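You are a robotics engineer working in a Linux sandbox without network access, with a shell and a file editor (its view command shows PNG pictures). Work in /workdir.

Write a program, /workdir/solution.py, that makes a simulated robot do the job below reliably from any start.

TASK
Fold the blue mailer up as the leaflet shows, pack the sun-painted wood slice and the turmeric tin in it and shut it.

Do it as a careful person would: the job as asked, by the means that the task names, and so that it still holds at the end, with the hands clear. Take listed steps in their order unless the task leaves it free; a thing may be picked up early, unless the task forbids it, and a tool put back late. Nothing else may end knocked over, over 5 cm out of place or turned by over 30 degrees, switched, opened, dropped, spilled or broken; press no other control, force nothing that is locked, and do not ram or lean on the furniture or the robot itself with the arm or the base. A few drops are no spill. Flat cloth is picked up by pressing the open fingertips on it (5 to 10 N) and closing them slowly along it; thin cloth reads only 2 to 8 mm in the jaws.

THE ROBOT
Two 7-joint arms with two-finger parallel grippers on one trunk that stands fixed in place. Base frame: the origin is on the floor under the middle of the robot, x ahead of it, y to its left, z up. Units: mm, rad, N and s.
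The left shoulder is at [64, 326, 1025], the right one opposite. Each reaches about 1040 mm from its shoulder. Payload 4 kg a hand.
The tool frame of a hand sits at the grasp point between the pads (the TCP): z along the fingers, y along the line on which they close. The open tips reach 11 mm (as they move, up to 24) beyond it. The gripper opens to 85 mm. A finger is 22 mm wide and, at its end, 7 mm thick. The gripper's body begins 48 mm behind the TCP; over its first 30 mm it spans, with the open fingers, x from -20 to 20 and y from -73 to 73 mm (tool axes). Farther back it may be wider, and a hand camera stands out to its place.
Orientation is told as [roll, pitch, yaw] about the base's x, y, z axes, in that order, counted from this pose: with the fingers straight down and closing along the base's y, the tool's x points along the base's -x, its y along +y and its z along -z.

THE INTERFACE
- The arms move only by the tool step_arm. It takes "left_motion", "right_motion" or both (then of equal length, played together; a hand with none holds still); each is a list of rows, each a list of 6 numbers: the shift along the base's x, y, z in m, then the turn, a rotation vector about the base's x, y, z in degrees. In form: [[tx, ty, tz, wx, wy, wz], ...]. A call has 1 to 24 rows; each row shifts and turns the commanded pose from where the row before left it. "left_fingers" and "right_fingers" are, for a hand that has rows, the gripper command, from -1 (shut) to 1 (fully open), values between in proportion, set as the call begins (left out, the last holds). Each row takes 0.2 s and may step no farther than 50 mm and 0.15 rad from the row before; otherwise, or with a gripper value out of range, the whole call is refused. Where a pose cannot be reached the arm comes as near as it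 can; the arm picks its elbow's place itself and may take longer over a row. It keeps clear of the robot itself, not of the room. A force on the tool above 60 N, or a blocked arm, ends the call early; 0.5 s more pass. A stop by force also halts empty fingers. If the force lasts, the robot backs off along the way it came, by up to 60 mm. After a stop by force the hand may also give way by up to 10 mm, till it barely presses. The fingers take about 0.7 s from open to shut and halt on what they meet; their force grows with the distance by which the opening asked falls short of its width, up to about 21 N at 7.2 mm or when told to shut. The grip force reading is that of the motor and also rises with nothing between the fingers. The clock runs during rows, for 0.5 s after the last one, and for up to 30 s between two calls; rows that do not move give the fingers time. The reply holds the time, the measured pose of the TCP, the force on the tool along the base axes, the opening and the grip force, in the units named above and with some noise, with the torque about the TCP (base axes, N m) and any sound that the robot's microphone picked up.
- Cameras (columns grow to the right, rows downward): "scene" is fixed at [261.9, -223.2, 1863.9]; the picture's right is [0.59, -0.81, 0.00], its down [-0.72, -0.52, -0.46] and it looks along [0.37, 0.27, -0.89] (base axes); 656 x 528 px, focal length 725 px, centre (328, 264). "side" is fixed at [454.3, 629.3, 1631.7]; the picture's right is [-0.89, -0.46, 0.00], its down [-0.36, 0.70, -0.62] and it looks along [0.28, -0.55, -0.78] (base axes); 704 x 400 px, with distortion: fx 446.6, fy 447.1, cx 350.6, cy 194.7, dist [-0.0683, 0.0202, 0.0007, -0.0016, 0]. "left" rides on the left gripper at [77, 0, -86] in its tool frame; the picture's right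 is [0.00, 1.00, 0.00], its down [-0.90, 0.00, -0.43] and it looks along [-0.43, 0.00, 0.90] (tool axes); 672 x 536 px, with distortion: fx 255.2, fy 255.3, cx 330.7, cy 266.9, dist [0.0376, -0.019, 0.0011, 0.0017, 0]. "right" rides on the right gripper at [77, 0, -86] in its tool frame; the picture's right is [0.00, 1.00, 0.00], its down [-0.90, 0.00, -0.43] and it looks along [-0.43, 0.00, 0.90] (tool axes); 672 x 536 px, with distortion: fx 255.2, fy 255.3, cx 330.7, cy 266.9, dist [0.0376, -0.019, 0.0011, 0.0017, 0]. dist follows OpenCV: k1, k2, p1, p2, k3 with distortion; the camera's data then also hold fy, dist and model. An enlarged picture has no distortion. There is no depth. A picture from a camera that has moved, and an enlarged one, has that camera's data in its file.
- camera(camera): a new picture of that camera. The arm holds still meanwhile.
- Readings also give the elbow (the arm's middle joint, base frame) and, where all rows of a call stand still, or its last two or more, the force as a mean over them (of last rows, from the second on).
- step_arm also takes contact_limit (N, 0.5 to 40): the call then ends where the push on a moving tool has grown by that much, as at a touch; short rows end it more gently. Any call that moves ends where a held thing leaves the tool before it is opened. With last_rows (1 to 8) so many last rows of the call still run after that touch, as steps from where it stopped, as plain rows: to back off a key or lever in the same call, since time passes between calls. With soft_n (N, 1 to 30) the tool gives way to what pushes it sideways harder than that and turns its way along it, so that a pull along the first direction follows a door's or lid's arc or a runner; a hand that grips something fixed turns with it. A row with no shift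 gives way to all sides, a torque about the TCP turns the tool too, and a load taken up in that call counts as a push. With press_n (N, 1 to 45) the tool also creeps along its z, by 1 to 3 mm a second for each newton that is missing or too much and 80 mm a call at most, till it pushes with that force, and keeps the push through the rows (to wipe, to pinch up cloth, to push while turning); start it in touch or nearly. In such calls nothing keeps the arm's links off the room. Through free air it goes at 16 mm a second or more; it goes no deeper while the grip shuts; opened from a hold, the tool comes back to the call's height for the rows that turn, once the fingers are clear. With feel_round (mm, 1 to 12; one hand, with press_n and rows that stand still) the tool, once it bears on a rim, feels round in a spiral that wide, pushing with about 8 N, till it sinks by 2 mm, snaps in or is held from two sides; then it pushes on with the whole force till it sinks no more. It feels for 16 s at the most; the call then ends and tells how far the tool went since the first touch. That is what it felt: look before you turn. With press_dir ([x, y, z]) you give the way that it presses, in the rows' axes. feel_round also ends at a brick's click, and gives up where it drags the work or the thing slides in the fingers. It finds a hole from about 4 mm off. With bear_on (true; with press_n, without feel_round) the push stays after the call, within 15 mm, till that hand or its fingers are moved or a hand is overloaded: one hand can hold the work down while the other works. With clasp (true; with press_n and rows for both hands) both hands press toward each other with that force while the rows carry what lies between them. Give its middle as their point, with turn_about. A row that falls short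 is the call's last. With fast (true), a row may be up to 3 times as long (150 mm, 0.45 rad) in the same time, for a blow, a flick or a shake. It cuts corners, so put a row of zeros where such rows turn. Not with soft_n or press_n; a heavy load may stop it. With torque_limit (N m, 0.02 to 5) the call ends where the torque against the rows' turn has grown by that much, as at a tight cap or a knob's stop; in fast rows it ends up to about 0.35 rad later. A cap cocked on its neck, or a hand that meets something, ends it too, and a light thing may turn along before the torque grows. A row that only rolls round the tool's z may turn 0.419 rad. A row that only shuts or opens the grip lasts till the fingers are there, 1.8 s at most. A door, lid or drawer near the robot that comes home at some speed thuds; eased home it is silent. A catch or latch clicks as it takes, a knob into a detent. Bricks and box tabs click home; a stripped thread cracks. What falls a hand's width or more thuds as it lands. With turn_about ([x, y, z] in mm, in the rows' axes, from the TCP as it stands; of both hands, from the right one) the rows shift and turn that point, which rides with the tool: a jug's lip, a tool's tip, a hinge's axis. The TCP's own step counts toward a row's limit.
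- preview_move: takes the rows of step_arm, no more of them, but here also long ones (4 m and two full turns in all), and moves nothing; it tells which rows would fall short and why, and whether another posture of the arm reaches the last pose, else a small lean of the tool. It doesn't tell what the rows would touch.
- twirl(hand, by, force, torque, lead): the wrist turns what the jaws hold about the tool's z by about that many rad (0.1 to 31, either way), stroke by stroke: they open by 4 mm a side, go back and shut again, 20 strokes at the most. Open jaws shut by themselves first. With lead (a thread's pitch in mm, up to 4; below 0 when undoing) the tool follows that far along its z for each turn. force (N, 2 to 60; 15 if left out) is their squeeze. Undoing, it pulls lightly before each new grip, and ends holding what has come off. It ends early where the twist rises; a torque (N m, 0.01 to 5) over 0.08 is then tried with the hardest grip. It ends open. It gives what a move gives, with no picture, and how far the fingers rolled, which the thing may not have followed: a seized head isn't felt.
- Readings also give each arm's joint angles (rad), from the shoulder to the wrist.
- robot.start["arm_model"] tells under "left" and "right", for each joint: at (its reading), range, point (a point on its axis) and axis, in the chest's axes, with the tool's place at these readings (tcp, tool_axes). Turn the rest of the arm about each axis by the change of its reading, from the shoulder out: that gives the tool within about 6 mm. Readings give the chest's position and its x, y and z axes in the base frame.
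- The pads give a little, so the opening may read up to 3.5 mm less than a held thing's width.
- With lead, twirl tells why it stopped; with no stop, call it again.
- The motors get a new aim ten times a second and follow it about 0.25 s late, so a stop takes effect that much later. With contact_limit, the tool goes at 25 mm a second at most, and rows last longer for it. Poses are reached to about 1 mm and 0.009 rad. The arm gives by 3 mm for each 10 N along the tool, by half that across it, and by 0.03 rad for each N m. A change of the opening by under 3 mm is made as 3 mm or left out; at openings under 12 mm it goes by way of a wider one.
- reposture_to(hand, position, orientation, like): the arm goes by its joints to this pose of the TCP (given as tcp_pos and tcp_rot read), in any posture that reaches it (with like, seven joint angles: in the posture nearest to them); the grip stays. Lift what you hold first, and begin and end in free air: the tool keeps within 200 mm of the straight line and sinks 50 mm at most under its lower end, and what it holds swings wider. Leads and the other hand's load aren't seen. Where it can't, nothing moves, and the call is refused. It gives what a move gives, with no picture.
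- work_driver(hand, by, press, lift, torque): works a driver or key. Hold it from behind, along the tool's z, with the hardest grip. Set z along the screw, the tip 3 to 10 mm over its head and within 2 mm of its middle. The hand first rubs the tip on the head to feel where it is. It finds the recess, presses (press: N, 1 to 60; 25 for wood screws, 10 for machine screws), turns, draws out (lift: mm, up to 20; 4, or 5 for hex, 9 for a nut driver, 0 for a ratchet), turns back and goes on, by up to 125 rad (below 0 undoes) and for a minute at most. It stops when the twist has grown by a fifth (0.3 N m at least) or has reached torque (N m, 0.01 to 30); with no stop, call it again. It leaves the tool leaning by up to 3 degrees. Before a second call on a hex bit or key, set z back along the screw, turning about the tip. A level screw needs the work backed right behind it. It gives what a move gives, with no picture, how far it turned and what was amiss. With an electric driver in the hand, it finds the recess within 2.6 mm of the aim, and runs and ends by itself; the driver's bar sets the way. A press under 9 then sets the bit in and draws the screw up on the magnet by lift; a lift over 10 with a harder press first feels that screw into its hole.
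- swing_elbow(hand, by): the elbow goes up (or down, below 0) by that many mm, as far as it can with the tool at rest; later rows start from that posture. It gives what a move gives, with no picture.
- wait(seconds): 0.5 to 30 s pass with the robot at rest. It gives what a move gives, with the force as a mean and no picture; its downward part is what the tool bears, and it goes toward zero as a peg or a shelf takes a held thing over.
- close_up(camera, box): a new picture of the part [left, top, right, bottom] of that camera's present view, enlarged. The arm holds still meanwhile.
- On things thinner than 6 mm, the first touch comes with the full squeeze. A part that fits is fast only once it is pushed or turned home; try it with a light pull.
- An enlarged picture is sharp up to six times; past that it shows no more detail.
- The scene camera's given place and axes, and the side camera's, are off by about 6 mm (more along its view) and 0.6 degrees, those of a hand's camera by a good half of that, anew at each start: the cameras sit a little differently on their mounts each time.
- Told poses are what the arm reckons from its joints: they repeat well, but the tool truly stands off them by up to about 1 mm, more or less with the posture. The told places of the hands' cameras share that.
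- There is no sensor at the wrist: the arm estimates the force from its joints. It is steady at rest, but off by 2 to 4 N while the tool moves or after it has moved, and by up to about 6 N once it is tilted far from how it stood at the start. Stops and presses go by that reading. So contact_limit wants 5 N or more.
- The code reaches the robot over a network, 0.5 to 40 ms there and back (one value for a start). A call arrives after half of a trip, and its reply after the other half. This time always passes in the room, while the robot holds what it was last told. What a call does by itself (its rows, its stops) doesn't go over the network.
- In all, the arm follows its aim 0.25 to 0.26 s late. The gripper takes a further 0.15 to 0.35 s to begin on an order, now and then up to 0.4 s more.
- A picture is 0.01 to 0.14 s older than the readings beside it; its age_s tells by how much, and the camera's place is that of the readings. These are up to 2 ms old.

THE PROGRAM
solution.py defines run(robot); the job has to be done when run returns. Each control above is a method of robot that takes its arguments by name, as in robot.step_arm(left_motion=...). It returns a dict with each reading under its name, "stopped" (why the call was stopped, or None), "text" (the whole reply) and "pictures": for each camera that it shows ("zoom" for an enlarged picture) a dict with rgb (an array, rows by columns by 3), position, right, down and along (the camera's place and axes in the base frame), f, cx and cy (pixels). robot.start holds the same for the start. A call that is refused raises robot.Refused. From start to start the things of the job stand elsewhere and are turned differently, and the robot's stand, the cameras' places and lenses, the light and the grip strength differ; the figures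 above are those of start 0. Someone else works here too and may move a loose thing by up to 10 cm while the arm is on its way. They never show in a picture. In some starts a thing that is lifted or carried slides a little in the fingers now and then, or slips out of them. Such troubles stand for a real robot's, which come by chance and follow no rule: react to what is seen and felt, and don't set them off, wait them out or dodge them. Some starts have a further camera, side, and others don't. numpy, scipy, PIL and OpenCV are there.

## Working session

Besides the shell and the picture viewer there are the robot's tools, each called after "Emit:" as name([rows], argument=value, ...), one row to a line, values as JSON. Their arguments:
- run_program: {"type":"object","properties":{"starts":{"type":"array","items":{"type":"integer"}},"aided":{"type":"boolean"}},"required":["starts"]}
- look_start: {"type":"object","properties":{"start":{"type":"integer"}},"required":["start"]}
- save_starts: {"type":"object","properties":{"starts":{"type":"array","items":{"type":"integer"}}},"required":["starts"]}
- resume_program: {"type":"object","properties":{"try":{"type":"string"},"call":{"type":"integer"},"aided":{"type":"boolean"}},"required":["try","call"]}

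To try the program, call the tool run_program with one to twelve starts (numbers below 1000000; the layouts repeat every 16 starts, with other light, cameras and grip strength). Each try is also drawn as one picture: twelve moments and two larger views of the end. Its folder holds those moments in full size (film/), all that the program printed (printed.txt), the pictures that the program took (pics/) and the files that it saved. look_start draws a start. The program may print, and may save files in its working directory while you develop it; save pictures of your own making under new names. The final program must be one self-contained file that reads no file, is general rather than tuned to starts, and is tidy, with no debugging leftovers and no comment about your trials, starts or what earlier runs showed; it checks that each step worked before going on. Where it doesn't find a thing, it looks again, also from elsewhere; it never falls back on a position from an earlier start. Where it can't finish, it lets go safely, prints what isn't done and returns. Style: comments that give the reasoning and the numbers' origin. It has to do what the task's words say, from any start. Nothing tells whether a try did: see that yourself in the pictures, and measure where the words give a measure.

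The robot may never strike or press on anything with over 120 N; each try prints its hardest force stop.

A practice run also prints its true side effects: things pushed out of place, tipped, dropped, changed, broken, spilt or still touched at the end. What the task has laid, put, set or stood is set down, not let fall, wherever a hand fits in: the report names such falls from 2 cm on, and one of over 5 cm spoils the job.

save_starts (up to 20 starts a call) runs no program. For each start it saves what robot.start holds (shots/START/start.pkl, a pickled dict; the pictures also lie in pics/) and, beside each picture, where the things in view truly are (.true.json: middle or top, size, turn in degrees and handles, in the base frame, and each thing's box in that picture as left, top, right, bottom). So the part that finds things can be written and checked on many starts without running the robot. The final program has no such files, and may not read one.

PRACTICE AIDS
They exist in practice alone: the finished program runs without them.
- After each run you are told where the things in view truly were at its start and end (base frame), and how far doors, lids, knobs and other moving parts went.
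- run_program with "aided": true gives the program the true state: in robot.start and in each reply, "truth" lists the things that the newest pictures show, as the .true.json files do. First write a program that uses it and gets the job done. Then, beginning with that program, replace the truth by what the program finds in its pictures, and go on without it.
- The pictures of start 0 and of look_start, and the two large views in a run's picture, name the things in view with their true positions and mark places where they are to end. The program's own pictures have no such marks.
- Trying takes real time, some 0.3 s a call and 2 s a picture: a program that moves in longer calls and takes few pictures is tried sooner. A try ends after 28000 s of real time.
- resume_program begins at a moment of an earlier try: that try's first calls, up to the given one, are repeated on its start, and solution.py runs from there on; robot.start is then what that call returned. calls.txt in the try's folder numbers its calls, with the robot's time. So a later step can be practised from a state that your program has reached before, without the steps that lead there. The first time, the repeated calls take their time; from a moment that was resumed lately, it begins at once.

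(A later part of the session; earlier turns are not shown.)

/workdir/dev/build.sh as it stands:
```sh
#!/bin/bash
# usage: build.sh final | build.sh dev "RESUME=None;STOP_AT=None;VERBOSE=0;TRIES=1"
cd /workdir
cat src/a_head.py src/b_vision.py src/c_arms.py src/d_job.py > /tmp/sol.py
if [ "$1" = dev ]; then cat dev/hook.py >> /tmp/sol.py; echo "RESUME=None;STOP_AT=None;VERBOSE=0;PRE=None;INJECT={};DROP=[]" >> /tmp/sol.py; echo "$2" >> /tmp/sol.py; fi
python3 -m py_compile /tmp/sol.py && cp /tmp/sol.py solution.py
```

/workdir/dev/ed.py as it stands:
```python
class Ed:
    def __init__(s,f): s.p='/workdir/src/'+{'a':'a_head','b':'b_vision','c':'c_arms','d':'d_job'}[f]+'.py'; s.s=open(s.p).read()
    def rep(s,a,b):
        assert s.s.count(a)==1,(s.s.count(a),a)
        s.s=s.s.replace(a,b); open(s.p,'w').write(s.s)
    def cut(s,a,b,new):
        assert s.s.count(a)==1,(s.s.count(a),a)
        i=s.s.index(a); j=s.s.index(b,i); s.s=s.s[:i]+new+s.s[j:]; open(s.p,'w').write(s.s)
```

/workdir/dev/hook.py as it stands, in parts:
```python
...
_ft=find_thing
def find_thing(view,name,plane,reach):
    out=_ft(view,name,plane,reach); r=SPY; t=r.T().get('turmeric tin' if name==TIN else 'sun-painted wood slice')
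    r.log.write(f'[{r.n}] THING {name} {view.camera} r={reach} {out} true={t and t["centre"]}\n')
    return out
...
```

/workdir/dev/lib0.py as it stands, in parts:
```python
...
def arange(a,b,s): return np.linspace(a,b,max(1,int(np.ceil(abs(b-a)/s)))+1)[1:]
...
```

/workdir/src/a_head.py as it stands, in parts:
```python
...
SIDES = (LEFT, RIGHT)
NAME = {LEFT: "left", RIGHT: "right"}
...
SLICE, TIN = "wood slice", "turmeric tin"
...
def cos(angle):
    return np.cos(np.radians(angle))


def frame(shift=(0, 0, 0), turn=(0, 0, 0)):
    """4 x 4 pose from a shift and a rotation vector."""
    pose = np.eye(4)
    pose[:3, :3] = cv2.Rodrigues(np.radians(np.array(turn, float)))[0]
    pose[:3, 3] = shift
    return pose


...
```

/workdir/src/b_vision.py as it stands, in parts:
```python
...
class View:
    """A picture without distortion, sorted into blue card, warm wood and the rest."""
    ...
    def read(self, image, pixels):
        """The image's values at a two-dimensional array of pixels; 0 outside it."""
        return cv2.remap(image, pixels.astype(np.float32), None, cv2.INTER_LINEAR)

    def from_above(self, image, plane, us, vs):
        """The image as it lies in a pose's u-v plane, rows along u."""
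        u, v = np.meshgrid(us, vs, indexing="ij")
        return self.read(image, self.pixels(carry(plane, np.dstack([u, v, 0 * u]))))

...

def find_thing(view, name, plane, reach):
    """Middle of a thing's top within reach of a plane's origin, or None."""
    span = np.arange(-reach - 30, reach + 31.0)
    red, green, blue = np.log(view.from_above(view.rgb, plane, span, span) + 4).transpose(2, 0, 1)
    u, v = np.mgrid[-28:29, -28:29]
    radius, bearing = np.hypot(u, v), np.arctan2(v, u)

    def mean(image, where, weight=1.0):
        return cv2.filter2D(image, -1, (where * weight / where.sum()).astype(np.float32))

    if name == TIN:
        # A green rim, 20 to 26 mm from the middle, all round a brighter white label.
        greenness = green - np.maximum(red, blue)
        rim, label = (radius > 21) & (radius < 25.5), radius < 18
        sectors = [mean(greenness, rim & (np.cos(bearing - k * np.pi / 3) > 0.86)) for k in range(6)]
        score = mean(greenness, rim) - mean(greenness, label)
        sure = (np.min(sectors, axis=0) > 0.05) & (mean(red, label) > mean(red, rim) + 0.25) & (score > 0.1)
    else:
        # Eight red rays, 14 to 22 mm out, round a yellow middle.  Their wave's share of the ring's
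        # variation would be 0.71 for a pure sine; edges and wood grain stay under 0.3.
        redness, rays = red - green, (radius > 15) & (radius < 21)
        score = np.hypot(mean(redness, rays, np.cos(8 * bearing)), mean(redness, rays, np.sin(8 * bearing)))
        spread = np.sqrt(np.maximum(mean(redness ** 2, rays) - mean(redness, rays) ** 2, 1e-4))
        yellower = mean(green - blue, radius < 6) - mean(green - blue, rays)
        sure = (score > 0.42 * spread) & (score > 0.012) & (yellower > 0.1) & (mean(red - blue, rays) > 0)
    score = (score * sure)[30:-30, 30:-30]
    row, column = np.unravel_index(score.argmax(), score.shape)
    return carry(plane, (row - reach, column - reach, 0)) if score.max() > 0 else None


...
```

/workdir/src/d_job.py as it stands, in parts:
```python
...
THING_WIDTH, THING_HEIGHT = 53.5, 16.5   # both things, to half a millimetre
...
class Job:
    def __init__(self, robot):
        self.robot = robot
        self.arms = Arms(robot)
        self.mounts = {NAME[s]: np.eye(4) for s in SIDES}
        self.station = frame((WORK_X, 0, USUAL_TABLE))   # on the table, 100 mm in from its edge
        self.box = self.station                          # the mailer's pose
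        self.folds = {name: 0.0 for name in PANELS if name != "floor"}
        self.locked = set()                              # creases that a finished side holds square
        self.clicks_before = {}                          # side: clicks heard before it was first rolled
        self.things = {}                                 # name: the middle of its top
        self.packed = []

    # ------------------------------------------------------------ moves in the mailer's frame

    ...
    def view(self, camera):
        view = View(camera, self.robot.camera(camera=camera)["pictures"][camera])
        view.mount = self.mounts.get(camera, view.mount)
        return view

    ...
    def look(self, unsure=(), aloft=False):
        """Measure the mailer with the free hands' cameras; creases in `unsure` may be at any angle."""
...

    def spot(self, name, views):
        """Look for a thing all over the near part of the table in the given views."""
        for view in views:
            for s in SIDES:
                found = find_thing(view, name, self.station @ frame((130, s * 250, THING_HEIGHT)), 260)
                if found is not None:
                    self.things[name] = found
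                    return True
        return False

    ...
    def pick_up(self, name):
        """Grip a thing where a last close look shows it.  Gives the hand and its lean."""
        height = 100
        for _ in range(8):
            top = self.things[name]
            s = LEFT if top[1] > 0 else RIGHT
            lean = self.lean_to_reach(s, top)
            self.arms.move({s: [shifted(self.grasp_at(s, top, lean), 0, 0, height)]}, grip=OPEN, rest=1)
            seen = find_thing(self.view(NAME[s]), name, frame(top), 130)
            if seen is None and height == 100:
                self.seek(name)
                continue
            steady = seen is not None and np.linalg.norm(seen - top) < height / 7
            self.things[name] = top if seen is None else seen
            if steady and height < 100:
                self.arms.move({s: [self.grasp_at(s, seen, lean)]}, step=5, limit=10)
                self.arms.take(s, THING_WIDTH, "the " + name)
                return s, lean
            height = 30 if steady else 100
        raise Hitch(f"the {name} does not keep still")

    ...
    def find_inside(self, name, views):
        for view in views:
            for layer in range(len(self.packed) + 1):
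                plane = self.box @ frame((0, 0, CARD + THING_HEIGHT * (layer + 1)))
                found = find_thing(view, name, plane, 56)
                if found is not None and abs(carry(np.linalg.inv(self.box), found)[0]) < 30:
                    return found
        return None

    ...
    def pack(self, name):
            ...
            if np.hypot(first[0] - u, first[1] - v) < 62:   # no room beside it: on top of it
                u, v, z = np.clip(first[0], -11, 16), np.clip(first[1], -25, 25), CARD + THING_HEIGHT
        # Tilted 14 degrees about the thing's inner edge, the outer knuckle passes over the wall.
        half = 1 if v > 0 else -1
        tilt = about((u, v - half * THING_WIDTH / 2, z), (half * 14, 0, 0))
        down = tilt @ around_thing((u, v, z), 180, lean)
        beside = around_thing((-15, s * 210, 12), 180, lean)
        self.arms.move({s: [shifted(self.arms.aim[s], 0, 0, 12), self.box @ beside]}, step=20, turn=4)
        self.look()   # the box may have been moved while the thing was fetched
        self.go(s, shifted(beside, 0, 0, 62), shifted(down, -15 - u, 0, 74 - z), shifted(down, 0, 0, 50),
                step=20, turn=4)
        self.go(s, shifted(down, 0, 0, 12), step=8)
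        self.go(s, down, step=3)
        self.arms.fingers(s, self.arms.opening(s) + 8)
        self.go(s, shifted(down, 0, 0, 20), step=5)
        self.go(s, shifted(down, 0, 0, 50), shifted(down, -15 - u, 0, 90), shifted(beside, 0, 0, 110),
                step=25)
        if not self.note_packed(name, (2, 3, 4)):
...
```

Emit:
resume_program(try="039_start13", call=271, aided=true)

```text
start 13: the program ran to its end; ended at 541 s after 102 calls; force stops 0; side effects: gift tin was dropped, not set down; turmeric tin was let fall 6 cm into its place; picture: runs/047_start13/film.png
truly, at the start (base frame, mm): blue mailer middle [603.0, 36.0, 741.0], turned -85.0 degrees; sun-painted wood slice middle [614.0, 322.0, 748.0], turned -69.0 degrees; blue mailer inside top [607.0, 37.0, 743.0], turned -85.0 degrees; turmeric tin middle [686.0, -259.0, 748.0], turned -106.0 degrees; blue mailer left inner wall middle [589.0, 214.0, 741.0], turned to -0.0 degrees (shut 90.0, open 0.0); blue mailer left wall top middle [592.0, 182.0, 741.0], turned to -0.0 degrees (shut 90.0, open 0.0); blue mailer left outer wall middle [594.0, 149.0, 741.0], turned to -0.0 degrees (shut 90.0, open 0.0); blue mailer left front ear middle [516.0, 132.0, 741.0], turned to -0.0 degrees (shut 90.0, open 0.0); blue mailer left back ear middle [674.0, 145.0, 741.0], turned to 0.0 degrees (shut 90.0, open 0.0); blue mailer front wall middle [523.0, 30.0, 741.0], turned to 0.0 degrees (shut 90.0, open 0.0); blue mailer right front ear middle [532.0, -72.0, 741.0], turned to -0.0 degrees (shut 90.0, open 0.0); blue mailer left lid wing middle [756.0, 142.0, 741.0], turned to 0.0 degrees (shut 90.0, open 0.0); blue mailer right inner wall middle [618.0, -141.0, 741.0],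 turned to -0.0 degrees (shut 90.0, open 0.0); blue mailer back wall middle [684.0, 43.0, 741.0], turned to -0.0 degrees (shut 90.0, open 0.0); blue mailer right wall top middle [615.0, -109.0, 741.0], turned to -0.0 degrees (shut 90.0, open 0.0); blue mailer right outer wall middle [612.0, -76.0, 741.0], turned to -0.0 degrees (shut 90.0, open 0.0)
truly, at the end (base frame, mm): blue mailer middle [583.0, -1.0, 741.0], turned -90.0 degrees; sun-painted wood slice middle [603.0, -30.0, 751.0], turned -102.0 degrees; blue mailer inside top [587.0, -1.0, 743.0], turned -90.0 degrees; turmeric tin middle [572.0, -164.0, 749.0], turned 74.0 degrees; blue mailer right lid wing middle [634.0, -95.0, 851.0], turned to 1.2 degrees (shut 90.0, open 0.0); blue mailer left lid wing middle [635.0, 92.0, 851.0], turned to 0.2 degrees (shut 90.0, open 0.0); blue mailer right wall top middle [582.0, -81.0, 800.0], turned to 94.2 degrees (shut 90.0, open 0.0); blue mailer left wall top middle [583.0, 79.0, 800.0], turned to 94.5 degrees (shut 90.0, open 0.0); blue mailer right outer wall middle [582.0, -85.0, 771.0], turned to 89.5 degrees (shut 90.0, open 0.0); blue mailer left outer wall middle [583.0, 83.0, 771.0], turned to 89.5 degrees (shut 90.0, open 0.0); blue mailer right front ear middle [553.0, -81.0, 770.0], turned to 89.4 degrees (shut 90.0, open 0.0); blue mailer left front ear middle [554.0, 79.0, 770.0], turned to 89.4 degrees (shut 90.0, open 0.0); blue mailer right inner wall middle [582.0, -77.0, 771.0], turned to 85.1 degrees (shut 90.0, open 0.0); blue mailer left inner wall middle [583.0, 75.0, 771.0], turned to 84.8 degrees (shut 90.0, open 0.0); blue mailer right back ear middle [612.0, -81.0, 770.0], turned to 89.4 degrees (shut 90.0, open 0.0); blue mailer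 tuck flap middle [635.0, -1.0, 926.0], turned to -0.0 degrees (shut 90.0, open 0.0)
truly, parts that move: blue mailer left inner wall turns from 90 (shut) to 0 (open) degrees: -0 at the start, -0 to 84.8 on the way, 84.8 at the end; blue mailer left wall top turns from 90 (shut) to 0 (open) degrees: -0 at the start, -0 to 94.5 on the way, 94.5 at the end; blue mailer left outer wall turns from 90 (shut) to 0 (open) degrees: -0 at the start, -0 to 89.5 on the way, 89.5 at the end; blue mailer left front ear turns from 90 (shut) to 0 (open) degrees: -0 at the start, -0 to 89.4 on the way, 89.4 at the end; blue mailer left back ear turns from 90 (shut) to 0 (open) degrees: 0 at the start, 0 to 89.4 on the way, 89.4 at the end; blue mailer front wall turns from 90 (shut) to 0 (open) degrees: 0 at the start, 0 to 89.9 on the way, 89.9 at the end; blue mailer right front ear turns from 90 (shut) to 0 (open) degrees: -0 at the start, -0 to 89.4 on the way, 89.4 at the end; blue mailer left lid wing turns from 90 (shut) to 0 (open) degrees: 0 at the start, 0 to 0.2 on the way, 0.2 at the end
While packing the turmeric tin: DROPPED at 92.
While packing the turmeric tin: the turmeric tin is nowhere to be seen.
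Not done: packing the turmeric tin.
```

```bash
cd /workdir && cat > dev/last.py <<'EOF'
from PIL import Image,ImageDraw
import glob,sys
d=glob.glob(f'runs/{sys.argv[1]}_start*/')[0]; cam=sys.argv[2]; n=int(sys.argv[3]) if len(sys.argv)>3 else 6
fs=sorted(glob.glob(d+f'pics/*_{cam}.png'),key=lambda x:int(x.split('/')[-1].split('_')[0]))[-n:][:3]
M=Image.new('RGB',(1344,358))
for i,f in enumerate(fs):
    t=Image.open(f).convert('RGB').resize((448,358)); ImageDraw.Draw(t).text((4,4),f,fill=(255,255,0)); M.paste(t,(448*i,0))
M.save('pics/m.png')
EOF
python3 dev/last.py 047 right 6
```

```text
(no output)
```

View /workdir/pics/m.png

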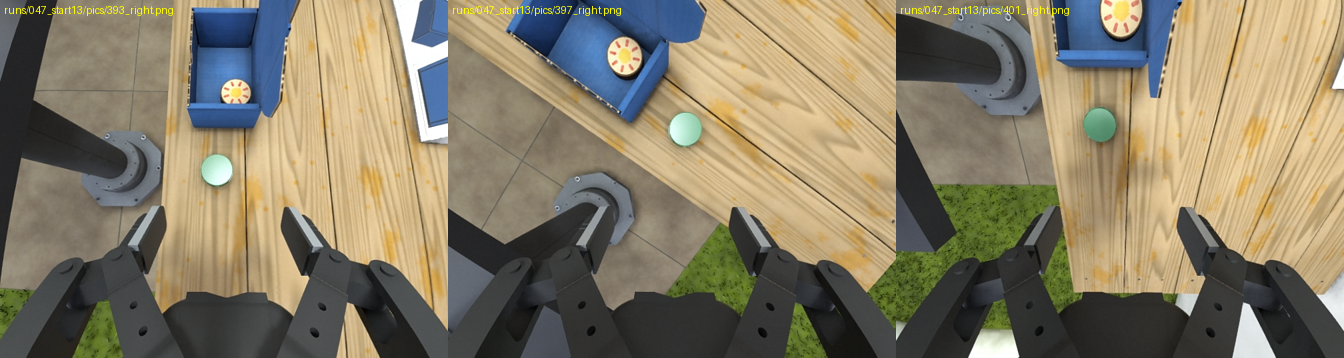

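```bash
cd /workdir && cat > /tmp/e5.py <<'EOF'
exec(open('dev/ed.py').read())
b=Ed('b')
b.cut('def find_thing(view, name, plane, reach):','    else:\n        # Eight red','''def find_thing(view, name, plane, reach, overturned=False):
    """Middle of a thing's top within reach of a plane's origin, or None."""
    span = np.arange(-reach - 30, reach + 31.0)
    red, green, blue = np.log(view.from_above(view.rgb, plane, span, span) + 4).transpose(2, 0, 1)
    greenness = green - np.maximum(red, blue)
    u, v = np.mgrid[-30:31, -30:31]
    radius, bearing = np.hypot(u, v), np.arctan2(v, u)

    def mean(image, where, weight=1.0):
        return cv2.filter2D(image, -1, (where * weight / where.sum()).astype(np.float32))

    def sectors(image, inner, outer):
        ring = (radius > inner) & (radius < outer)
        return np.array([mean(image, ring & (np.cos(bearing - k * np.pi / 3) > 0.86)) for k in range(6)])

    if overturned:
        # The undersides are plain.  All round its edge, 26.5 mm out, the tin's is greener than
        # what it lies on, and the slice's warm wood is brighter than its bark.
        shade, colour = (greenness, greenness) if name == TIN else (green, red - green)
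        steps = sectors(shade, 18, 24) - sectors(shade, 26, 30)
        score = steps.mean(0)
        sure = (np.sort(steps, axis=0)[1] > 0.1) & (sectors(colour, 12, 25).min(0) > 0)
    elif name == TIN:
        # A green rim, 20 to 26 mm from the middle, all round a brighter white label.
        rim, label = (radius > 21) & (radius < 25.5), radius < 18
        score = mean(greenness, rim) - mean(greenness, label)
        green_all_round = sectors(greenness, 21, 25.5).min(0) > 0.05
        sure = green_all_round & (mean(red, label) > mean(red, rim) + 0.25) & (score > 0.1)
''')
EOF
python3 /tmp/e5.py; cat src/a_head.py src/b_vision.py src/c_arms.py src/d_job.py > /tmp/solx.py; cat runs/046_start13/pics/361_left.json | head -c 600; echo
cat > dev/under.py <<'EOF'
import sys,glob,json,pickle,numpy as np
from PIL import Image
sys.path.insert(0,'/tmp'); from solx import *
np.set_printoptions(precision=0,suppress=True)
def load(f,mounts):
    j=json.load(open(f[:-4]+'.json')); j['rgb']=np.asarray(Image.open(f).convert('RGB'))
    cam=f[:-4].split('_')[-1]; v=View(cam,j); v.mount=mounts.get(cam,v.mount); return v
def pics(d,lo,hi=9999):
    return [f for f in sorted(glob.glob(d+'/pics/*.png'),key=lambda x:int(x.split('/')[-1].split('_')[0])) if lo<=int(f.split('/')[-1].split('_')[0])<=hi]
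if __name__=='__main__':
    st=pickle.load(open('runs/039_start13/state271.pkl','rb'))['job']
    for d,name,true,lo in(('runs/046_start13',SLICE,(571,145),345),('runs/047_start13',TIN,(572,-164),380)):
        for f in pics(d,lo):
            v=load(f,st['mounts']); o=[]
            for s in SIDES:
                for n in(SLICE,TIN):
                    p=find_thing(v,n,st['station']@frame((130,s*250,THING_HEIGHT)),260,True)
                    if p is not None: o.append((n[:4],p[:2]-true if n==name else p[:2]))
            print(f[5:],o)
EOF
python3 dev/under.py
```

```text
{"position": [581.8, 219.8, 1020.1], "right": [-1.0, 0.0047, -0.0025], "down": [0.005, 0.9853, -0.1708], "along": [0.0016, -0.1708, -0.9853], "f": 255.2, "cx": 330.7, "cy": 266.9, "fy": 255.3, "dist": [0.0376, -0.019, 0.0011, 0.0017, 0], "model": "radial", "age_s": 0.105}
046_start13/pics/347_left.png [('wood', array([312., 162.])), ('wood', array([  30., -297.])), ('turm', array([ 734., -345.]))]
046_start13/pics/348_right.png [('wood', array([ 321., -455.]))]
046_start13/pics/350_left.png [('wood', array([ 96., 291.])), ('wood', array([ -71., -599.]))]
046_start13/pics/351_right.png [('wood', array([-69., 293.])), ('wood', array([ 100., -589.]))]
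046_start13/pics/353_left.png [('wood', array([313., 162.])), ('wood', array([  28., -299.])), ('turm', array([ 734., -347.]))]
046_start13/pics/354_right.png [('wood', array([ 317., -456.]))]
046_start13/pics/356_left.png [('wood', array([ 95., 292.])), ('wood', array([ 241., -490.]))]
046_start13/pics/357_right.png [('wood', array([247., 180.])), ('wood', array([ 102., -590.]))]
046_start13/pics/359_left.png [('wood', array([204.,  37.]))]
046_start13/pics/361_left.png [('wood', array([184., 243.])), ('wood', array([ -63., -298.]))]
046_start13/pics/362_right.png [('wood', array([-63.,  12.])), ('wood', array([ 315., -475.]))]
046_start13/pics/363_scene.png [('wood', array([-1., -3.])), ('wood', array([ 106., -535.])), ('turm', array([ 743., -368.]))]
046_start13/pics/365_left.png [('wood', array([292., 143.])), ('turm', array([572., 145.])), ('wood', array([ -68., -350.]))]
046_start13/pics/366_right.png [('wood', array([ 300., -442.]))]
046_start13/pics/367_scene.png [('wood', array([-1., -3.])), ('wood', array([ -70., -168.])), ('turm', array([ 743., -368.]))]
046_start13/pics/369_left.png [('wood', array([ 1., -0.]))]
046_start13/pics/370_right.png [('wood', array([ 295., -187.]))]
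046_start13/pics/371_scene.png [('wood', array([-1., -3.])), ('wood', array([ -69., -169.]))]
046_start13/pics/373_left.png [('wood', array([1., 1.])), ('wood', array([  80., -248.]))]
046_start13/pics/374_right.png [('wood', array([ -68., -237.]))]
046_start13/pics/375_scene.png [('wood', array([-1., -3.])), ('wood', array([ -69., -167.]))]
046_start13/pics/377_left.png [('wood', array([312., 164.])), ('turm', array([ 733., -343.]))]
046_start13/pics/378_right.png [('wood', array([ 319., -458.]))]
046_start13/pics/379_scene.png [('wood', array([-1., -3.])), ('wood', array([ -69., -166.]))]
046_start13/pics/381_left.png [('wood', array([ 96., 290.])), ('wood', array([ -70., -594.]))]
046_start13/pics/382_right.png [('wood', array([-69., 287.])), ('wood', array([ 104., -590.]))]
046_start13/pics/383_scene.png [('wood', array([-1., -3.])), ('wood', array([  -4., -544.])), ('turm', array([ 743., -368.]))]
047_start13/pics/380_left.png [('wood', array([669., 434.])), ('wood', array([603., -30.])), ('turm', array([-2.,  5.]))]
047_start13/pics/381_right.png [('wood', array([817., 338.])), ('wood', array([ 674., -443.]))]
047_start13/pics/383_left.png [('wood', array([885., 309.])), ('wood', array([602., -31.])), ('turm', array([1., 4.]))]
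047_start13/pics/384_right.png [('wood', array([ 891., -313.])), ('turm', array([0., 1.]))]
047_start13/pics/386_left.png [('wood', array([666., 435.])), ('wood', array([603., -31.])), ('turm', array([-3.,  5.]))]
047_start13/pics/387_right.png [('wood', array([818., 341.])), ('wood', array([ 674., -442.]))]
047_start13/pics/389_right.png [('wood', array([ 600., -379.]))]
047_start13/pics/392_left.png [('wood', array([754., 389.])), ('wood', array([603., -31.]))]
047_start13/pics/393_right.png [('wood', array([507., 151.])), ('wood', array([ 762., -398.])), ('turm', array([0., 1.]))]
047_start13/pics/394_scene.png [('wood', array([933., 168.])), ('wood', array([602., -32.])), ('turm', array([0., 1.]))]
047_start13/pics/396_left.png [('wood', array([864., 291.])), ('wood', array([603., -29.]))]
047_start13/pics/397_right.png [('wood', array([539., 154.])), ('wood', array([603., -30.])), ('turm', array([-1.,  1.]))]
047_start13/pics/398_scene.png [('wood', array([933., 167.])), ('wood', array([602., -31.])), ('turm', array([0., 1.]))]
047_start13/pics/400_left.png [('wood', array([864.,  39.]))]
047_start13/pics/401_right.png [('wood', array([603., -30.])), ('turm', array([0., 2.]))]
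047_start13/pics/402_scene.png [('wood', array([934., 168.])), ('wood', array([602., -32.])), ('turm', array([0., 1.]))]
047_start13/pics/404_left.png [('wood', array([505.,  92.])), ('wood', array([602., -29.]))]
047_start13/pics/405_right.png [('wood', array([602., -30.])), ('turm', array([-1.,  1.]))]
047_start13/pics/406_scene.png [('wood', array([933., 168.])), ('wood', array([602., -32.])), ('turm', array([0., 1.]))]
047_start13/pics/408_left.png [('wood', array([882., 307.])), ('wood', array([601., -30.])), ('turm', array([1., 5.]))]
047_start13/pics/409_right.png [('wood', array([ 893., -313.])), ('turm', array([-1.,  1.]))]
047_start13/pics/410_scene.png [('wood', array([933., 167.])), ('wood', array([602., -32.])), ('turm', array([0., 1.]))]
047_start13/pics/412_left.png [('wood', array([666., 438.])), ('wood', array([603., -30.])), ('turm', array([-3.,  6.]))]
047_start13/pics/413_right.png [('wood', array([817., 334.])), ('wood', array([ 671., -442.]))]
047_start13/pics/414_scene.png [('wood', array([498., 275.])), ('wood', array([602., -32.])), ('turm', array([0., 1.]))]
```

```bash
cd /workdir && cat > /tmp/u2.py <<'EOF'
import sys; sys.path.insert(0,'dev'); from under import *
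st=pickle.load(open('runs/039_start13/state271.pkl','rb'))['job']
T=[]
np.set_printoptions(precision=2,suppress=True,linewidth=200)
for n in ['347_left','350_left','359_left','361_left','363_scene','365_left','369_left','373_left','377_left','362_right']:
    v=load(f'runs/046_start13/pics/{n}.png',st['mounts']); sp=np.arange(-45,46.)
    im=v.from_above(v.rgb,frame((571.5,145,756.5)),sp,sp); T.append(cv2.resize(im.astype(np.uint8),None,fx=3,fy=3))
    u,w=np.meshgrid(sp,sp); r=np.hypot(u,w); L=np.log(im+4)
    print(n,np.array([L[(r>a-.7)&(r<a+.7),2].mean() for a in(5,15,20,22,24,25,26,27,28,29,30,32,36)]),im[r<20].mean(0).round(),im[(r>33)&(r<40)].mean(0).round())
Image.fromarray(np.vstack([np.hstack(T[:5]),np.hstack(T[5:])])).save('pics/m.png')
EOF
python3 /tmp/u2.py
```

```text
347_left [5.4  5.4  5.39 5.38 5.19 4.95 4.69 4.48 4.41 4.46 4.56 4.66 4.73] [254. 254. 217.] [170. 150. 112.]
350_left [5.3  5.29 5.28 5.28 5.1  4.82 4.51 4.35 4.37 4.45 4.5  4.55 4.63] [249. 239. 195.] [153. 134. 100.]
359_left [1.39 1.39 1.39 1.39 1.39 1.39 1.39 1.39 1.39 1.39 1.39 1.39 1.39] [0. 0. 0.] [0. 0. 0.]
361_left [5.46 5.47 5.46 5.45 5.22 4.96 4.71 4.53 4.52 4.61 4.68 4.73 4.82] [254. 254. 232.] [183. 162. 121.]
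363_scene [5.05 5.05 5.06 4.88 4.69 4.64 4.6  4.53 4.43 4.33 4.27 4.36 4.41] [228. 199. 153.] [134. 111.  80.]
365_left [5.41 5.4  5.39 5.4  5.23 4.9  4.56 4.47 4.56 4.61 4.64 4.69 4.77] [246. 249. 219.] [174. 154. 115.]
369_left [5.23 5.23 5.23 5.24 5.07 4.72 4.41 4.34 4.42 4.48 4.51 4.56 4.63] [235. 225. 183.] [153. 135. 101.]
373_left [5.37 5.35 5.34 5.36 5.18 4.87 4.59 4.45 4.43 4.49 4.57 4.64 4.71] [245. 244. 208.] [165. 146. 109.]
377_left [5.29 5.29 5.28 5.27 5.08 4.85 4.59 4.38 4.3  4.35 4.44 4.54 4.62] [241. 236. 194.] [153. 134. 100.]
362_right [5.34 5.27 5.24 5.2  5.04 4.95 4.84 4.74 4.63 4.53 4.42 4.29 4.12] [172. 190. 197.] [ 76.  86. 103.]
```

View /workdir/pics/m.png

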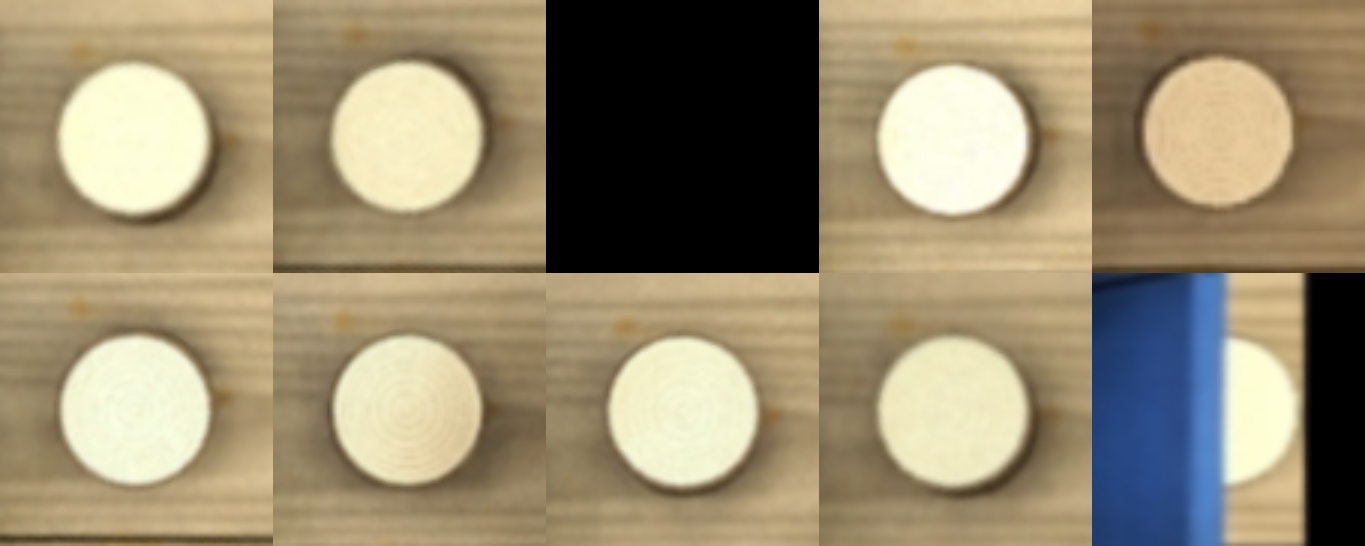

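```bash
cd /workdir && cat > /tmp/e6.py <<'EOF'
exec(open('dev/ed.py').read())
b=Ed('b')
b.cut('        # The undersides are plain.','    elif name == TIN:','''        # The undersides are plain.  All round its edge, 26 mm out, the tin's is greener than what
        # it lies on by about 0.3, and the slice's pale wood brighter than its bark by about 0.5.
        shade, least, hue = (greenness, 0.08, greenness) if name == TIN else (green, 0.25, red - blue)
        steps = sectors(shade, 18, 24) - sectors(shade, 26, 30)
        score = steps.mean(0)
        sure = (steps.min(0) > least) & (sectors(hue, 18, 24).min(0) > 0.02)
''')
EOF
python3 /tmp/e6.py; cat src/a_head.py src/b_vision.py src/c_arms.py src/d_job.py > /tmp/solx.py; python3 dev/under.py | grep -v "\[\]" | sed 's/array//g; s/_start13.pics//' | cut -c1-120
cat > /tmp/u3.py <<'EOF'
import sys; sys.path.insert(0,'dev'); from under import *
from multiprocessing import Pool
def one(d):
    out=[]; cnt=0
    sts=sorted(glob.glob(d+'/state*.pkl'))
    st=[x for x in (pickle.load(open(f,'rb')) for f in sts) if x['title']=='packing the wood slice']
    if not st: return d,0,[]
    st=st[0]['job']
    fs=pics(d,1)
    for f in fs[:10]+fs[len(fs)*6//10:len(fs)*8//10]:
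        v=load(f,st['mounts']); cnt+=1
        for s in SIDES:
            for n in(SLICE,TIN):
                p=find_thing(v,n,st['station']@frame((130,s*250,THING_HEIGHT)),260,True)
                if p is not None and np.linalg.norm(p-st['things'][n])>40 and np.linalg.norm(p-st['box'][:3,3])>70: out.append((f.split('/')[-1],n[:4],p[:2].round().tolist()))
    return d,cnt,out
with Pool(4) as P:
    for r in P.map(one,sorted(glob.glob('runs/039_start*')+glob.glob('runs/043_start2[0136]'))): print(*r)
EOF
python3 /tmp/u3.py
```

```text
046/347_left.png [('wood', ([-82., 270.]))]
046/350_left.png [('wood', ([ 96., 291.]))]
046/351_right.png [('wood', ([ 103., -584.]))]
046/353_left.png [('wood', ([-81., 269.]))]
046/356_left.png [('wood', ([ 95., 292.]))]
046/357_right.png [('wood', ([ 103., -588.]))]
046/361_left.png [('wood', ([187., 244.]))]
046/363_scene.png [('wood', ([-1., -3.])), ('wood', ([ 173., -515.]))]
046/365_left.png [('wood', ([ 1., -0.]))]
046/367_scene.png [('wood', ([-1., -3.])), ('wood', ([ 173., -515.]))]
046/369_left.png [('wood', ([ 1., -0.]))]
046/371_scene.png [('wood', ([-1., -3.]))]
046/373_left.png [('wood', ([1., 1.]))]
046/375_scene.png [('wood', ([-1., -3.]))]
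046/377_left.png [('wood', ([-84., 270.]))]
046/379_scene.png [('wood', ([-1., -3.]))]
046/381_left.png [('wood', ([ 97., 290.]))]
046/382_right.png [('wood', ([ 104., -587.]))]
046/383_scene.png [('wood', ([-1., -3.])), ('wood', ([ 173., -515.]))]
047/380_left.png [('wood', ([670., 434.])), ('wood', ([603., -30.])), ('turm', ([-1.,  4.]))]
047/381_right.png [('wood', ([603., -28.]))]
047/383_left.png [('wood', ([490., 415.])), ('wood', ([602., -31.]))]
047/384_right.png [('wood', ([602., -27.])), ('turm', ([0., 1.]))]
047/386_left.png [('wood', ([666., 435.])), ('wood', ([603., -31.]))]
047/387_right.png [('wood', ([ 674., -440.]))]
047/392_left.png [('wood', ([756., 390.])), ('wood', ([603., -31.]))]
047/393_right.png [('wood', ([ 762., -398.])), ('turm', ([0., 1.]))]
047/394_scene.png [('wood', ([602., -32.])), ('turm', ([0., 1.]))]
047/396_left.png [('wood', ([603., -29.]))]
047/397_right.png [('wood', ([603., -30.])), ('turm', ([-1.,  1.]))]
047/398_scene.png [('wood', ([602., -31.])), ('turm', ([0., 1.]))]
047/401_right.png [('wood', ([603., -31.])), ('turm', ([0., 2.]))]
047/402_scene.png [('wood', ([602., -32.])), ('turm', ([0., 1.]))]
047/404_left.png [('wood', ([602., -29.]))]
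047/405_right.png [('wood', ([602., -30.])), ('turm', ([-1.,  1.]))]
047/406_scene.png [('wood', ([602., -32.])), ('turm', ([0., 1.]))]
047/408_left.png [('wood', ([489., 414.])), ('wood', ([601., -30.]))]
047/409_right.png [('wood', ([602., -28.])), ('turm', ([-1.,  1.]))]
047/410_scene.png [('wood', ([602., -32.])), ('turm', ([0., 1.]))]
047/412_left.png [('wood', ([667., 439.])), ('wood', ([603., -30.])), ('turm', ([-1.,  4.]))]
047/413_right.png [('wood', ([603., -28.])), ('turm', ([-2.,  1.]))]
047/414_scene.png [('wood', ([602., -32.])), ('turm', ([0., 1.]))]
runs/039_start12 32 [('007_right.png', 'wood', [632.0, -339.0]), ('010_right.png', 'wood', [633.0, -339.0]), ('013_right.png', 'wood', [632.0, -339.0]), ('017_right.png', 'wood', [632.0, -335.0]), ('020_right.png', 'wood', [630.0, -340.0]), ('020_right.png', 'turm', [631.0, -340.0]), ('022_right.png', 'wood', [630.0, -340.0]), ('341_right.png', 'wood', [742.0, -369.0]), ('343_right.png', 'wood', [736.0, -367.0]), ('411_right.png', 'wood', [913.0, -306.0])]
runs/039_start13 30 [('005_left.png', 'wood', [615.0, 321.0]), ('008_left.png', 'wood', [615.0, 320.0]), ('012_left.png', 'wood', [614.0, 321.0]), ('016_right.png', 'wood', [773.0, -397.0]), ('019_left.png', 'wood', [613.0, 322.0]), ('021_left.png', 'wood', [612.0, 321.0]), ('337_left.png', 'wood', [490.0, 418.0]), ('340_left.png', 'wood', [668.0, 436.0]), ('343_left.png', 'wood', [489.0, 415.0]), ('346_left.png', 'wood', [666.0, 437.0]), ('363_left.png', 'wood', [492.0, 414.0]), ('367_left.png', 'wood', [669.0, 437.0]), ('376_left.png', 'wood', [488.0, 413.0]), ('378_left.png', 'wood', [666.0, 436.0]), ('393_left.png', 'wood', [487.0, 413.0]), ('395_left.png', 'wood', [666.0, 436.0]), ('408_left.png', 'wood', [489.0, 416.0])]
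runs/039_start14 30 [('005_left.png', 'wood', [741.0, 229.0]), ('006_right.png', 'wood', [707.0, -312.0]), ('008_left.png', 'wood', [741.0, 229.0]), ('009_right.png', 'wood', [706.0, -312.0]), ('012_left.png', 'wood', [741.0, 230.0]), ('016_right.png', 'wood', [764.0, -392.0]), ('021_left.png', 'wood', [739.0, 229.0]), ('317_left.png', 'wood', [735.0, 311.0]), ('332_right.png', 'wood', [475.0, -421.0]), ('339_right.png', 'wood', [475.0, -425.0]), ('346_right.png', 'wood', [700.0, -312.0]), ('359_right.png', 'wood', [878.0, -310.0])]
runs/039_start15 0 []
runs/039_start16 29 [('015_left.png', 'wood', [772.0, 394.0]), ('331_left.png', 'wood', [481.0, 426.0]), ('334_left.png', 'wood', [667.0, 436.0]), ('341_left.png', 'wood', [668.0, 437.0]), ('361_left.png', 'wood', [667.0, 436.0]), ('372_left.png', 'wood', [667.0, 436.0])]
runs/039_start17 31 [('005_left.png', 'wood', [728.0, 212.0]), ('008_left.png', 'wood', [728.0, 210.0]), ('012_left.png', 'wood', [728.0, 211.0]), ('016_right.png', 'wood', [764.0, -390.0]), ('016_right.png', 'turm', [608.0, -297.0]), ('340_right.png', 'wood', [876.0, -307.0]), ('343_right.png', 'wood', [664.0, -437.0]), ('347_right.png', 'wood', [881.0, -307.0]), ('350_right.png', 'wood', [660.0, -435.0]), ('367_right.png', 'wood', [880.0, -309.0]), ('370_right.png', 'wood', [663.0, -434.0])]
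runs/039_start18 29 [('005_left.png', 'wood', [630.0, 321.0]), ('008_left.png', 'wood', [630.0, 320.0]), ('012_left.png', 'wood', [629.0, 320.0]), ('015_left.png', 'wood', [630.0, 321.0]), ('331_right.png', 'wood', [886.0, -309.0]), ('337_right.png', 'wood', [885.0, -307.0]), ('359_left.png', 'wood', [680.0, 448.0])]
runs/039_start19 31 [('015_left.png', 'wood', [771.0, 398.0]), ('348_left.png', 'wood', [664.0, 439.0]), ('354_left.png', 'wood', [665.0, 441.0]), ('371_left.png', 'wood', [880.0, 310.0]), ('374_left.png', 'wood', [666.0, 441.0]), ('384_left.png', 'wood', [879.0, 318.0]), ('386_left.png', 'wood', [667.0, 441.0]), ('403_left.png', 'wood', [667.0, 440.0]), ('418_left.png', 'wood', [663.0, 438.0])]
runs/043_start20 33 [('005_left.png', 'wood', [652.0, 317.0]), ('008_left.png', 'wood', [652.0, 316.0]), ('012_left.png', 'wood', [652.0, 317.0]), ('015_left.png', 'wood', [652.0, 316.0]), ('016_right.png', 'wood', [779.0, -391.0]), ('019_left.png', 'wood', [650.0, 318.0]), ('021_left.png', 'wood', [650.0, 318.0]), ('390_right.png', 'wood', [899.0, -300.0]), ('393_right.png', 'wood', [681.0, -445.0]), ('399_right.png', 'wood', [679.0, -440.0]), ('419_right.png', 'wood', [680.0, -443.0]), ('448_right.png', 'wood', [680.0, -442.0])]
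runs/043_start21 35 [('006_left.png', 'wood', [724.0, 300.0]), ('007_right.png', 'wood', [690.0, -283.0]), ('009_left.png', 'wood', [724.0, 298.0]), ('012_left.png', 'wood', [724.0, 300.0]), ('020_left.png', 'wood', [723.0, 301.0]), ('415_left.png', 'wood', [895.0, 311.0]), ('422_left.png', 'wood', [894.0, 306.0]), ('447_left.png', 'wood', [894.0, 309.0]), ('453_left.png', 'wood', [891.0, 307.0]), ('498_left.png', 'wood', [892.0, 305.0]), ('501_left.png', 'wood', [674.0, 442.0])]
runs/043_start23 33 [('005_left.png', 'wood', [595.0, 310.0]), ('008_left.png', 'wood', [595.0, 309.0]), ('012_left.png', 'wood', [594.0, 310.0]), ('015_left.png', 'wood', [595.0, 309.0]), ('019_left.png', 'wood', [592.0, 310.0]), ('021_left.png', 'wood', [626.0, 351.0]), ('456_right.png', 'wood', [904.0, -307.0])]
runs/043_start26 33 [('007_right.png', 'turm', [588.0, -246.0]), ('010_right.png', 'wood', [588.0, -247.0]), ('013_right.png', 'turm', [588.0, -246.0]), ('016_left.png', 'wood', [753.0, 392.0]), ('017_right.png', 'wood', [778.0, -394.0]), ('017_right.png', 'turm', [588.0, -246.0]), ('020_right.png', 'turm', [585.0, -247.0]), ('387_left.png', 'wood', [477.0, 418.0]), ('387_left.png', 'wood', [740.0, -373.0]), ('388_right.png', 'wood', [484.0, -420.0]), ('391_right.png', 'wood', [677.0, -438.0]), ('407_left.png', 'wood', [473.0, 423.0]), ('408_right.png', 'wood', [484.0, -421.0]), ('413_left.png', 'wood', [475.0, 419.0]), ('414_right.png', 'wood', [894.0, -304.0]), ('433_left.png', 'wood', [473.0, 421.0]), ('434_right.png', 'wood', [487.0, -417.0]), ('445_left.png', 'wood', [476.0, 422.0]), ('462_left.png', 'wood', [474.0, 420.0])]
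```

```bash
cd /workdir && cat > /tmp/e7.py <<'EOF'
exec(open('dev/ed.py').read())
b=Ed('b')
b.cut('        # The undersides are plain.','    elif name == TIN:','''        # The undersides are plain discs, 26 mm in radius: the tin's is greener than what it lies
        # on by about 0.3, the slice's pale wood brighter than its bark by about 0.5.
        shade, least, hue = (greenness, 0.08, greenness) if name == TIN else (green, 0.25, red - blue)
        disc = radius < 24
        steps = mean(shade, disc) - sectors(shade, 26, 30)
        score = steps.mean(0)
        plain = mean(shade ** 2, disc) - mean(shade, disc) ** 2 < (steps.min(0) / 4) ** 2
        sure = plain & (steps.min(0) > least) & (mean(hue, disc) > 0.03)
''')
EOF
python3 /tmp/e7.py; cat src/a_head.py src/b_vision.py src/c_arms.py src/d_job.py > /tmp/solx.py; python3 dev/under.py | grep -v "\[\]" | sed 's/array//g; s/_start13.pics//' | cut -c1-120; python3 /tmp/u3.py | cut -c1-330
```

```text
046/347_left.png [('wood', ([ 2., -1.]))]
046/350_left.png [('wood', ([ 1., -1.]))]
046/353_left.png [('wood', ([ 1., -1.]))]
046/356_left.png [('wood', ([ 1., -1.]))]
046/361_left.png [('wood', ([ 2., -1.]))]
046/363_scene.png [('wood', ([-1., -3.]))]
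046/365_left.png [('wood', ([ 1., -0.]))]
046/367_scene.png [('wood', ([-1., -3.]))]
046/369_left.png [('wood', ([ 1., -0.]))]
046/371_scene.png [('wood', ([-1., -3.]))]
046/373_left.png [('wood', ([1., 1.]))]
046/375_scene.png [('wood', ([-1., -3.]))]
046/377_left.png [('wood', ([ 2., -1.]))]
046/379_scene.png [('wood', ([-1., -3.]))]
046/381_left.png [('wood', ([ 1., -1.]))]
046/383_scene.png [('wood', ([-1., -3.]))]
047/380_left.png [('wood', ([603., -31.]))]
047/383_left.png [('wood', ([602., -32.]))]
047/384_right.png [('turm', ([0., 1.]))]
047/386_left.png [('wood', ([602., -31.]))]
047/392_left.png [('wood', ([603., -32.]))]
047/394_scene.png [('wood', ([602., -32.])), ('turm', ([0., 1.]))]
047/396_left.png [('wood', ([603., -30.]))]
047/398_scene.png [('wood', ([602., -31.])), ('turm', ([0., 1.]))]
047/401_right.png [('turm', ([0., 2.]))]
047/402_scene.png [('wood', ([602., -32.])), ('turm', ([0., 1.]))]
047/405_right.png [('turm', ([-1.,  1.]))]
047/406_scene.png [('wood', ([602., -32.])), ('turm', ([0., 1.]))]
047/408_left.png [('wood', ([601., -31.]))]
047/409_right.png [('turm', ([0., 1.]))]
047/410_scene.png [('wood', ([602., -32.])), ('turm', ([0., 1.]))]
047/412_left.png [('wood', ([603., -31.]))]
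047/414_scene.png [('wood', ([602., -32.])), ('turm', ([0., 1.]))]
runs/039_start12 32 []
runs/039_start13 30 []
runs/039_start14 30 []
runs/039_start15 0 []
runs/039_start16 29 []
runs/039_start17 31 []
runs/039_start18 29 []
runs/039_start19 31 []
runs/043_start20 33 []
runs/043_start21 35 []
runs/043_start23 33 [('005_left.png', 'wood', [594.0, 311.0]), ('008_left.png', 'wood', [595.0, 310.0])]
runs/043_start26 33 [('013_right.png', 'wood', [588.0, -247.0])]
```

```bash
cd /workdir && cat > /tmp/e8.py <<'EOF'
exec(open('dev/ed.py').read())
b=Ed('b')
b.rep("< (steps.min(0) / 4) ** 2","< 0.1 ** 2")
d=Ed('d')
d.rep('''        self.packed = []

''','''        self.fetched = set()                             # things that a hand has taken to the box
        self.packed = []

''')
d.rep('''    def spot(self, name, views):
''','''    def find(self, view, name, plane, reach):
        """A thing that has been fetched may have slipped on to the wall and turned over."""
        found = find_thing(view, name, plane, reach)
        if found is None and name in self.fetched:
            found = find_thing(view, name, plane, reach, overturned=True)
        return found

    def spot(self, name, views):
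''')
d.rep("found = find_thing(view, name, self.station @","found = self.find(view, name, self.station @")
d.rep("seen = find_thing(self.view(NAME[s])","seen = self.find(self.view(NAME[s])")
d.rep("found = find_thing(view, name, plane, 56)","found = self.find(view, name, plane, 56)")
d.rep('''        self.look()   # the box may have been moved while the thing was fetched
''','''        self.fetched.add(name)
        self.look()   # the box may have been moved meanwhile
''')
EOF
python3 /tmp/e8.py; cat src/a_head.py src/b_vision.py src/c_arms.py src/d_job.py > /tmp/solx.py; python3 dev/under.py | grep -v "\[\]" | sed 's/array//g; s/_start13.pics//' | cut -c1-120 | grep -v scene; python3 /tmp/u3.py | cut -c1-330
sed -i 's/^def find_thing(view,name,plane,reach):/def find_thing(view,name,plane,reach,overturned=False):/; s/out=_ft(view,name,plane,reach);/out=_ft(view,name,plane,reach,overturned);/; s/r={reach} {out}/r={reach} o={overturned} {out}/' dev/hook.py
```

```text
046/347_left.png [('wood', ([ 2., -1.]))]
046/350_left.png [('wood', ([ 1., -1.]))]
046/353_left.png [('wood', ([ 1., -1.]))]
046/356_left.png [('wood', ([ 1., -1.]))]
046/361_left.png [('wood', ([ 2., -1.]))]
046/365_left.png [('wood', ([ 1., -0.]))]
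046/369_left.png [('wood', ([ 1., -0.]))]
046/373_left.png [('wood', ([1., 1.]))]
046/377_left.png [('wood', ([ 2., -1.]))]
046/381_left.png [('wood', ([ 1., -1.]))]
047/380_left.png [('turm', ([-1.,  4.]))]
047/384_right.png [('turm', ([-1.,  1.]))]
047/392_left.png [('turm', ([-1., -4.]))]
047/397_right.png [('turm', ([-1., -0.]))]
047/401_right.png [('turm', ([0., 2.]))]
047/405_right.png [('turm', ([-1.,  1.]))]
047/409_right.png [('turm', ([-1.,  1.]))]
runs/039_start12 32 []
runs/039_start13 30 []
runs/039_start14 30 []
runs/039_start15 0 []
runs/039_start16 29 []
runs/039_start17 31 []
runs/039_start18 29 []
runs/039_start19 31 []
runs/043_start20 33 []
runs/043_start21 35 []
runs/043_start23 33 [('005_left.png', 'wood', [595.0, 311.0]), ('008_left.png', 'wood', [595.0, 310.0])]
runs/043_start26 33 [('022_right.png', 'turm', [463.0, -285.0])]
```

```bash
cd /workdir && dev/build.sh dev "RESUME=('039_start13',271);STOP_AT='folding the tuck flap';DROP=[96,0,92,0];TRIES=3;PRE='job.fetched=set()'"
```

```text
(no output)
```

Emit:
resume_program(try="039_start13", call=271, aided=true)

```text
start 13: the program ran to its end; ended at 542 s after 119 calls; force stops 0; side effects: none; picture: runs/048_start13/film.png
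truly, at the start (base frame, mm): blue mailer middle [603.0, 36.0, 741.0], turned -85.0 degrees; sun-painted wood slice middle [614.0, 322.0, 748.0], turned -69.0 degrees; blue mailer inside top [607.0, 37.0, 743.0], turned -85.0 degrees; turmeric tin middle [686.0, -259.0, 748.0], turned -106.0 degrees; blue mailer left inner wall middle [589.0, 214.0, 741.0], turned to -0.0 degrees (shut 90.0, open 0.0); blue mailer left wall top middle [592.0, 182.0, 741.0], turned to -0.0 degrees (shut 90.0, open 0.0); blue mailer left outer wall middle [594.0, 149.0, 741.0], turned to -0.0 degrees (shut 90.0, open 0.0); blue mailer left front ear middle [516.0, 132.0, 741.0], turned to -0.0 degrees (shut 90.0, open 0.0); blue mailer left back ear middle [674.0, 145.0, 741.0], turned to 0.0 degrees (shut 90.0, open 0.0); blue mailer front wall middle [523.0, 30.0, 741.0], turned to 0.0 degrees (shut 90.0, open 0.0); blue mailer right front ear middle [532.0, -72.0, 741.0], turned to -0.0 degrees (shut 90.0, open 0.0); blue mailer left lid wing middle [756.0, 142.0, 741.0], turned to 0.0 degrees (shut 90.0, open 0.0); blue mailer right inner wall middle [618.0, -141.0, 741.0], turned to -0.0 degrees (shut 90.0, open 0.0); blue mailer back wall middle [684.0, 43.0, 741.0], turned to -0.0 degrees (shut 90.0, open 0.0); blue mailer right wall top middle [615.0, -109.0, 741.0], turned to -0.0 degrees (shut 90.0, open 0.0); blue mailer right outer wall middle [612.0, -76.0, 741.0], turned to -0.0 degrees (shut 90.0, open 0.0)
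truly, at the end (base frame, mm): blue mailer middle [582.0, -1.0, 741.0], turned -90.0 degrees; sun-painted wood slice middle [741.0, 370.0, 748.0], turned 100.0 degrees; blue mailer inside top [586.0, -1.0, 743.0], turned -90.0 degrees; turmeric tin middle [743.0, -372.0, 748.0], turned -116.0 degrees; blue mailer right lid wing middle [634.0, -95.0, 851.0], turned to 1.2 degrees (shut 90.0, open 0.0); blue mailer left lid wing middle [635.0, 92.0, 851.0], turned to 0.2 degrees (shut 90.0, open 0.0); blue mailer right wall top middle [582.0, -81.0, 800.0], turned to 94.3 degrees (shut 90.0, open 0.0); blue mailer left wall top middle [583.0, 79.0, 800.0], turned to 94.4 degrees (shut 90.0, open 0.0); blue mailer right outer wall middle [582.0, -85.0, 771.0], turned to 89.5 degrees (shut 90.0, open 0.0); blue mailer left outer wall middle [583.0, 82.0, 771.0], turned to 89.5 degrees (shut 90.0, open 0.0); blue mailer left front ear middle [554.0, 79.0, 770.0], turned to 89.4 degrees (shut 90.0, open 0.0); blue mailer right inner wall middle [582.0, -78.0, 771.0], turned to 85.0 degrees (shut 90.0, open 0.0); blue mailer left inner wall middle [583.0, 75.0, 771.0], turned to 84.9 degrees (shut 90.0, open 0.0); blue mailer tuck flap middle [635.0, -1.0, 926.0], turned to -0.0 degrees (shut 90.0, open 0.0); blue mailer left back ear middle [612.0, 79.0, 770.0], turned to 89.4 degrees (shut 90.0, open 0.0); blue mailer lid middle [635.0, -1.0, 850.0], turned to 0.5 degrees (shut 90.0, open 0.0)
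truly, parts that move: blue mailer left inner wall turns from 90 (shut) to 0 (open) degrees: -0 at the start, -0 to 84.9 on the way, 84.9 at the end; blue mailer left wall top turns from 90 (shut) to 0 (open) degrees: -0 at the start, -0 to 94.5 on the way, 94.4 at the end; blue mailer left outer wall turns from 90 (shut) to 0 (open) degrees: -0 at the start, -0 to 89.5 on the way, 89.5 at the end; blue mailer left front ear turns from 90 (shut) to 0 (open) degrees: -0 at the start, -0 to 89.4 on the way, 89.4 at the end; blue mailer left back ear turns from 90 (shut) to 0 (open) degrees: 0 at the start, 0 to 89.4 on the way, 89.4 at the end; blue mailer front wall turns from 90 (shut) to 0 (open) degrees: 0 at the start, 0 to 89.9 on the way, 89.9 at the end; blue mailer right front ear turns from 90 (shut) to 0 (open) degrees: -0 at the start, -0 to 89.4 on the way, 89.4 at the end; blue mailer left lid wing turns from 90 (shut) to 0 (open) degrees: 0 at the start, 0 to 0.2 on the way, 0.2 at the end
While packing the wood slice: DROPPED at 96.
While packing the wood slice: the wood slice does not keep still.
While packing the wood slice: the wood slice does not keep still.
Not done: packing the wood slice, packing the turmeric tin.
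```

```bash
cd /workdir && dev/build.sh dev "RESUME=('039_start13',271);STOP_AT='folding the tuck flap';DROP=[64,0];TRIES=3;PRE='job.fetched=set()'"
```

```text
(no output)
```

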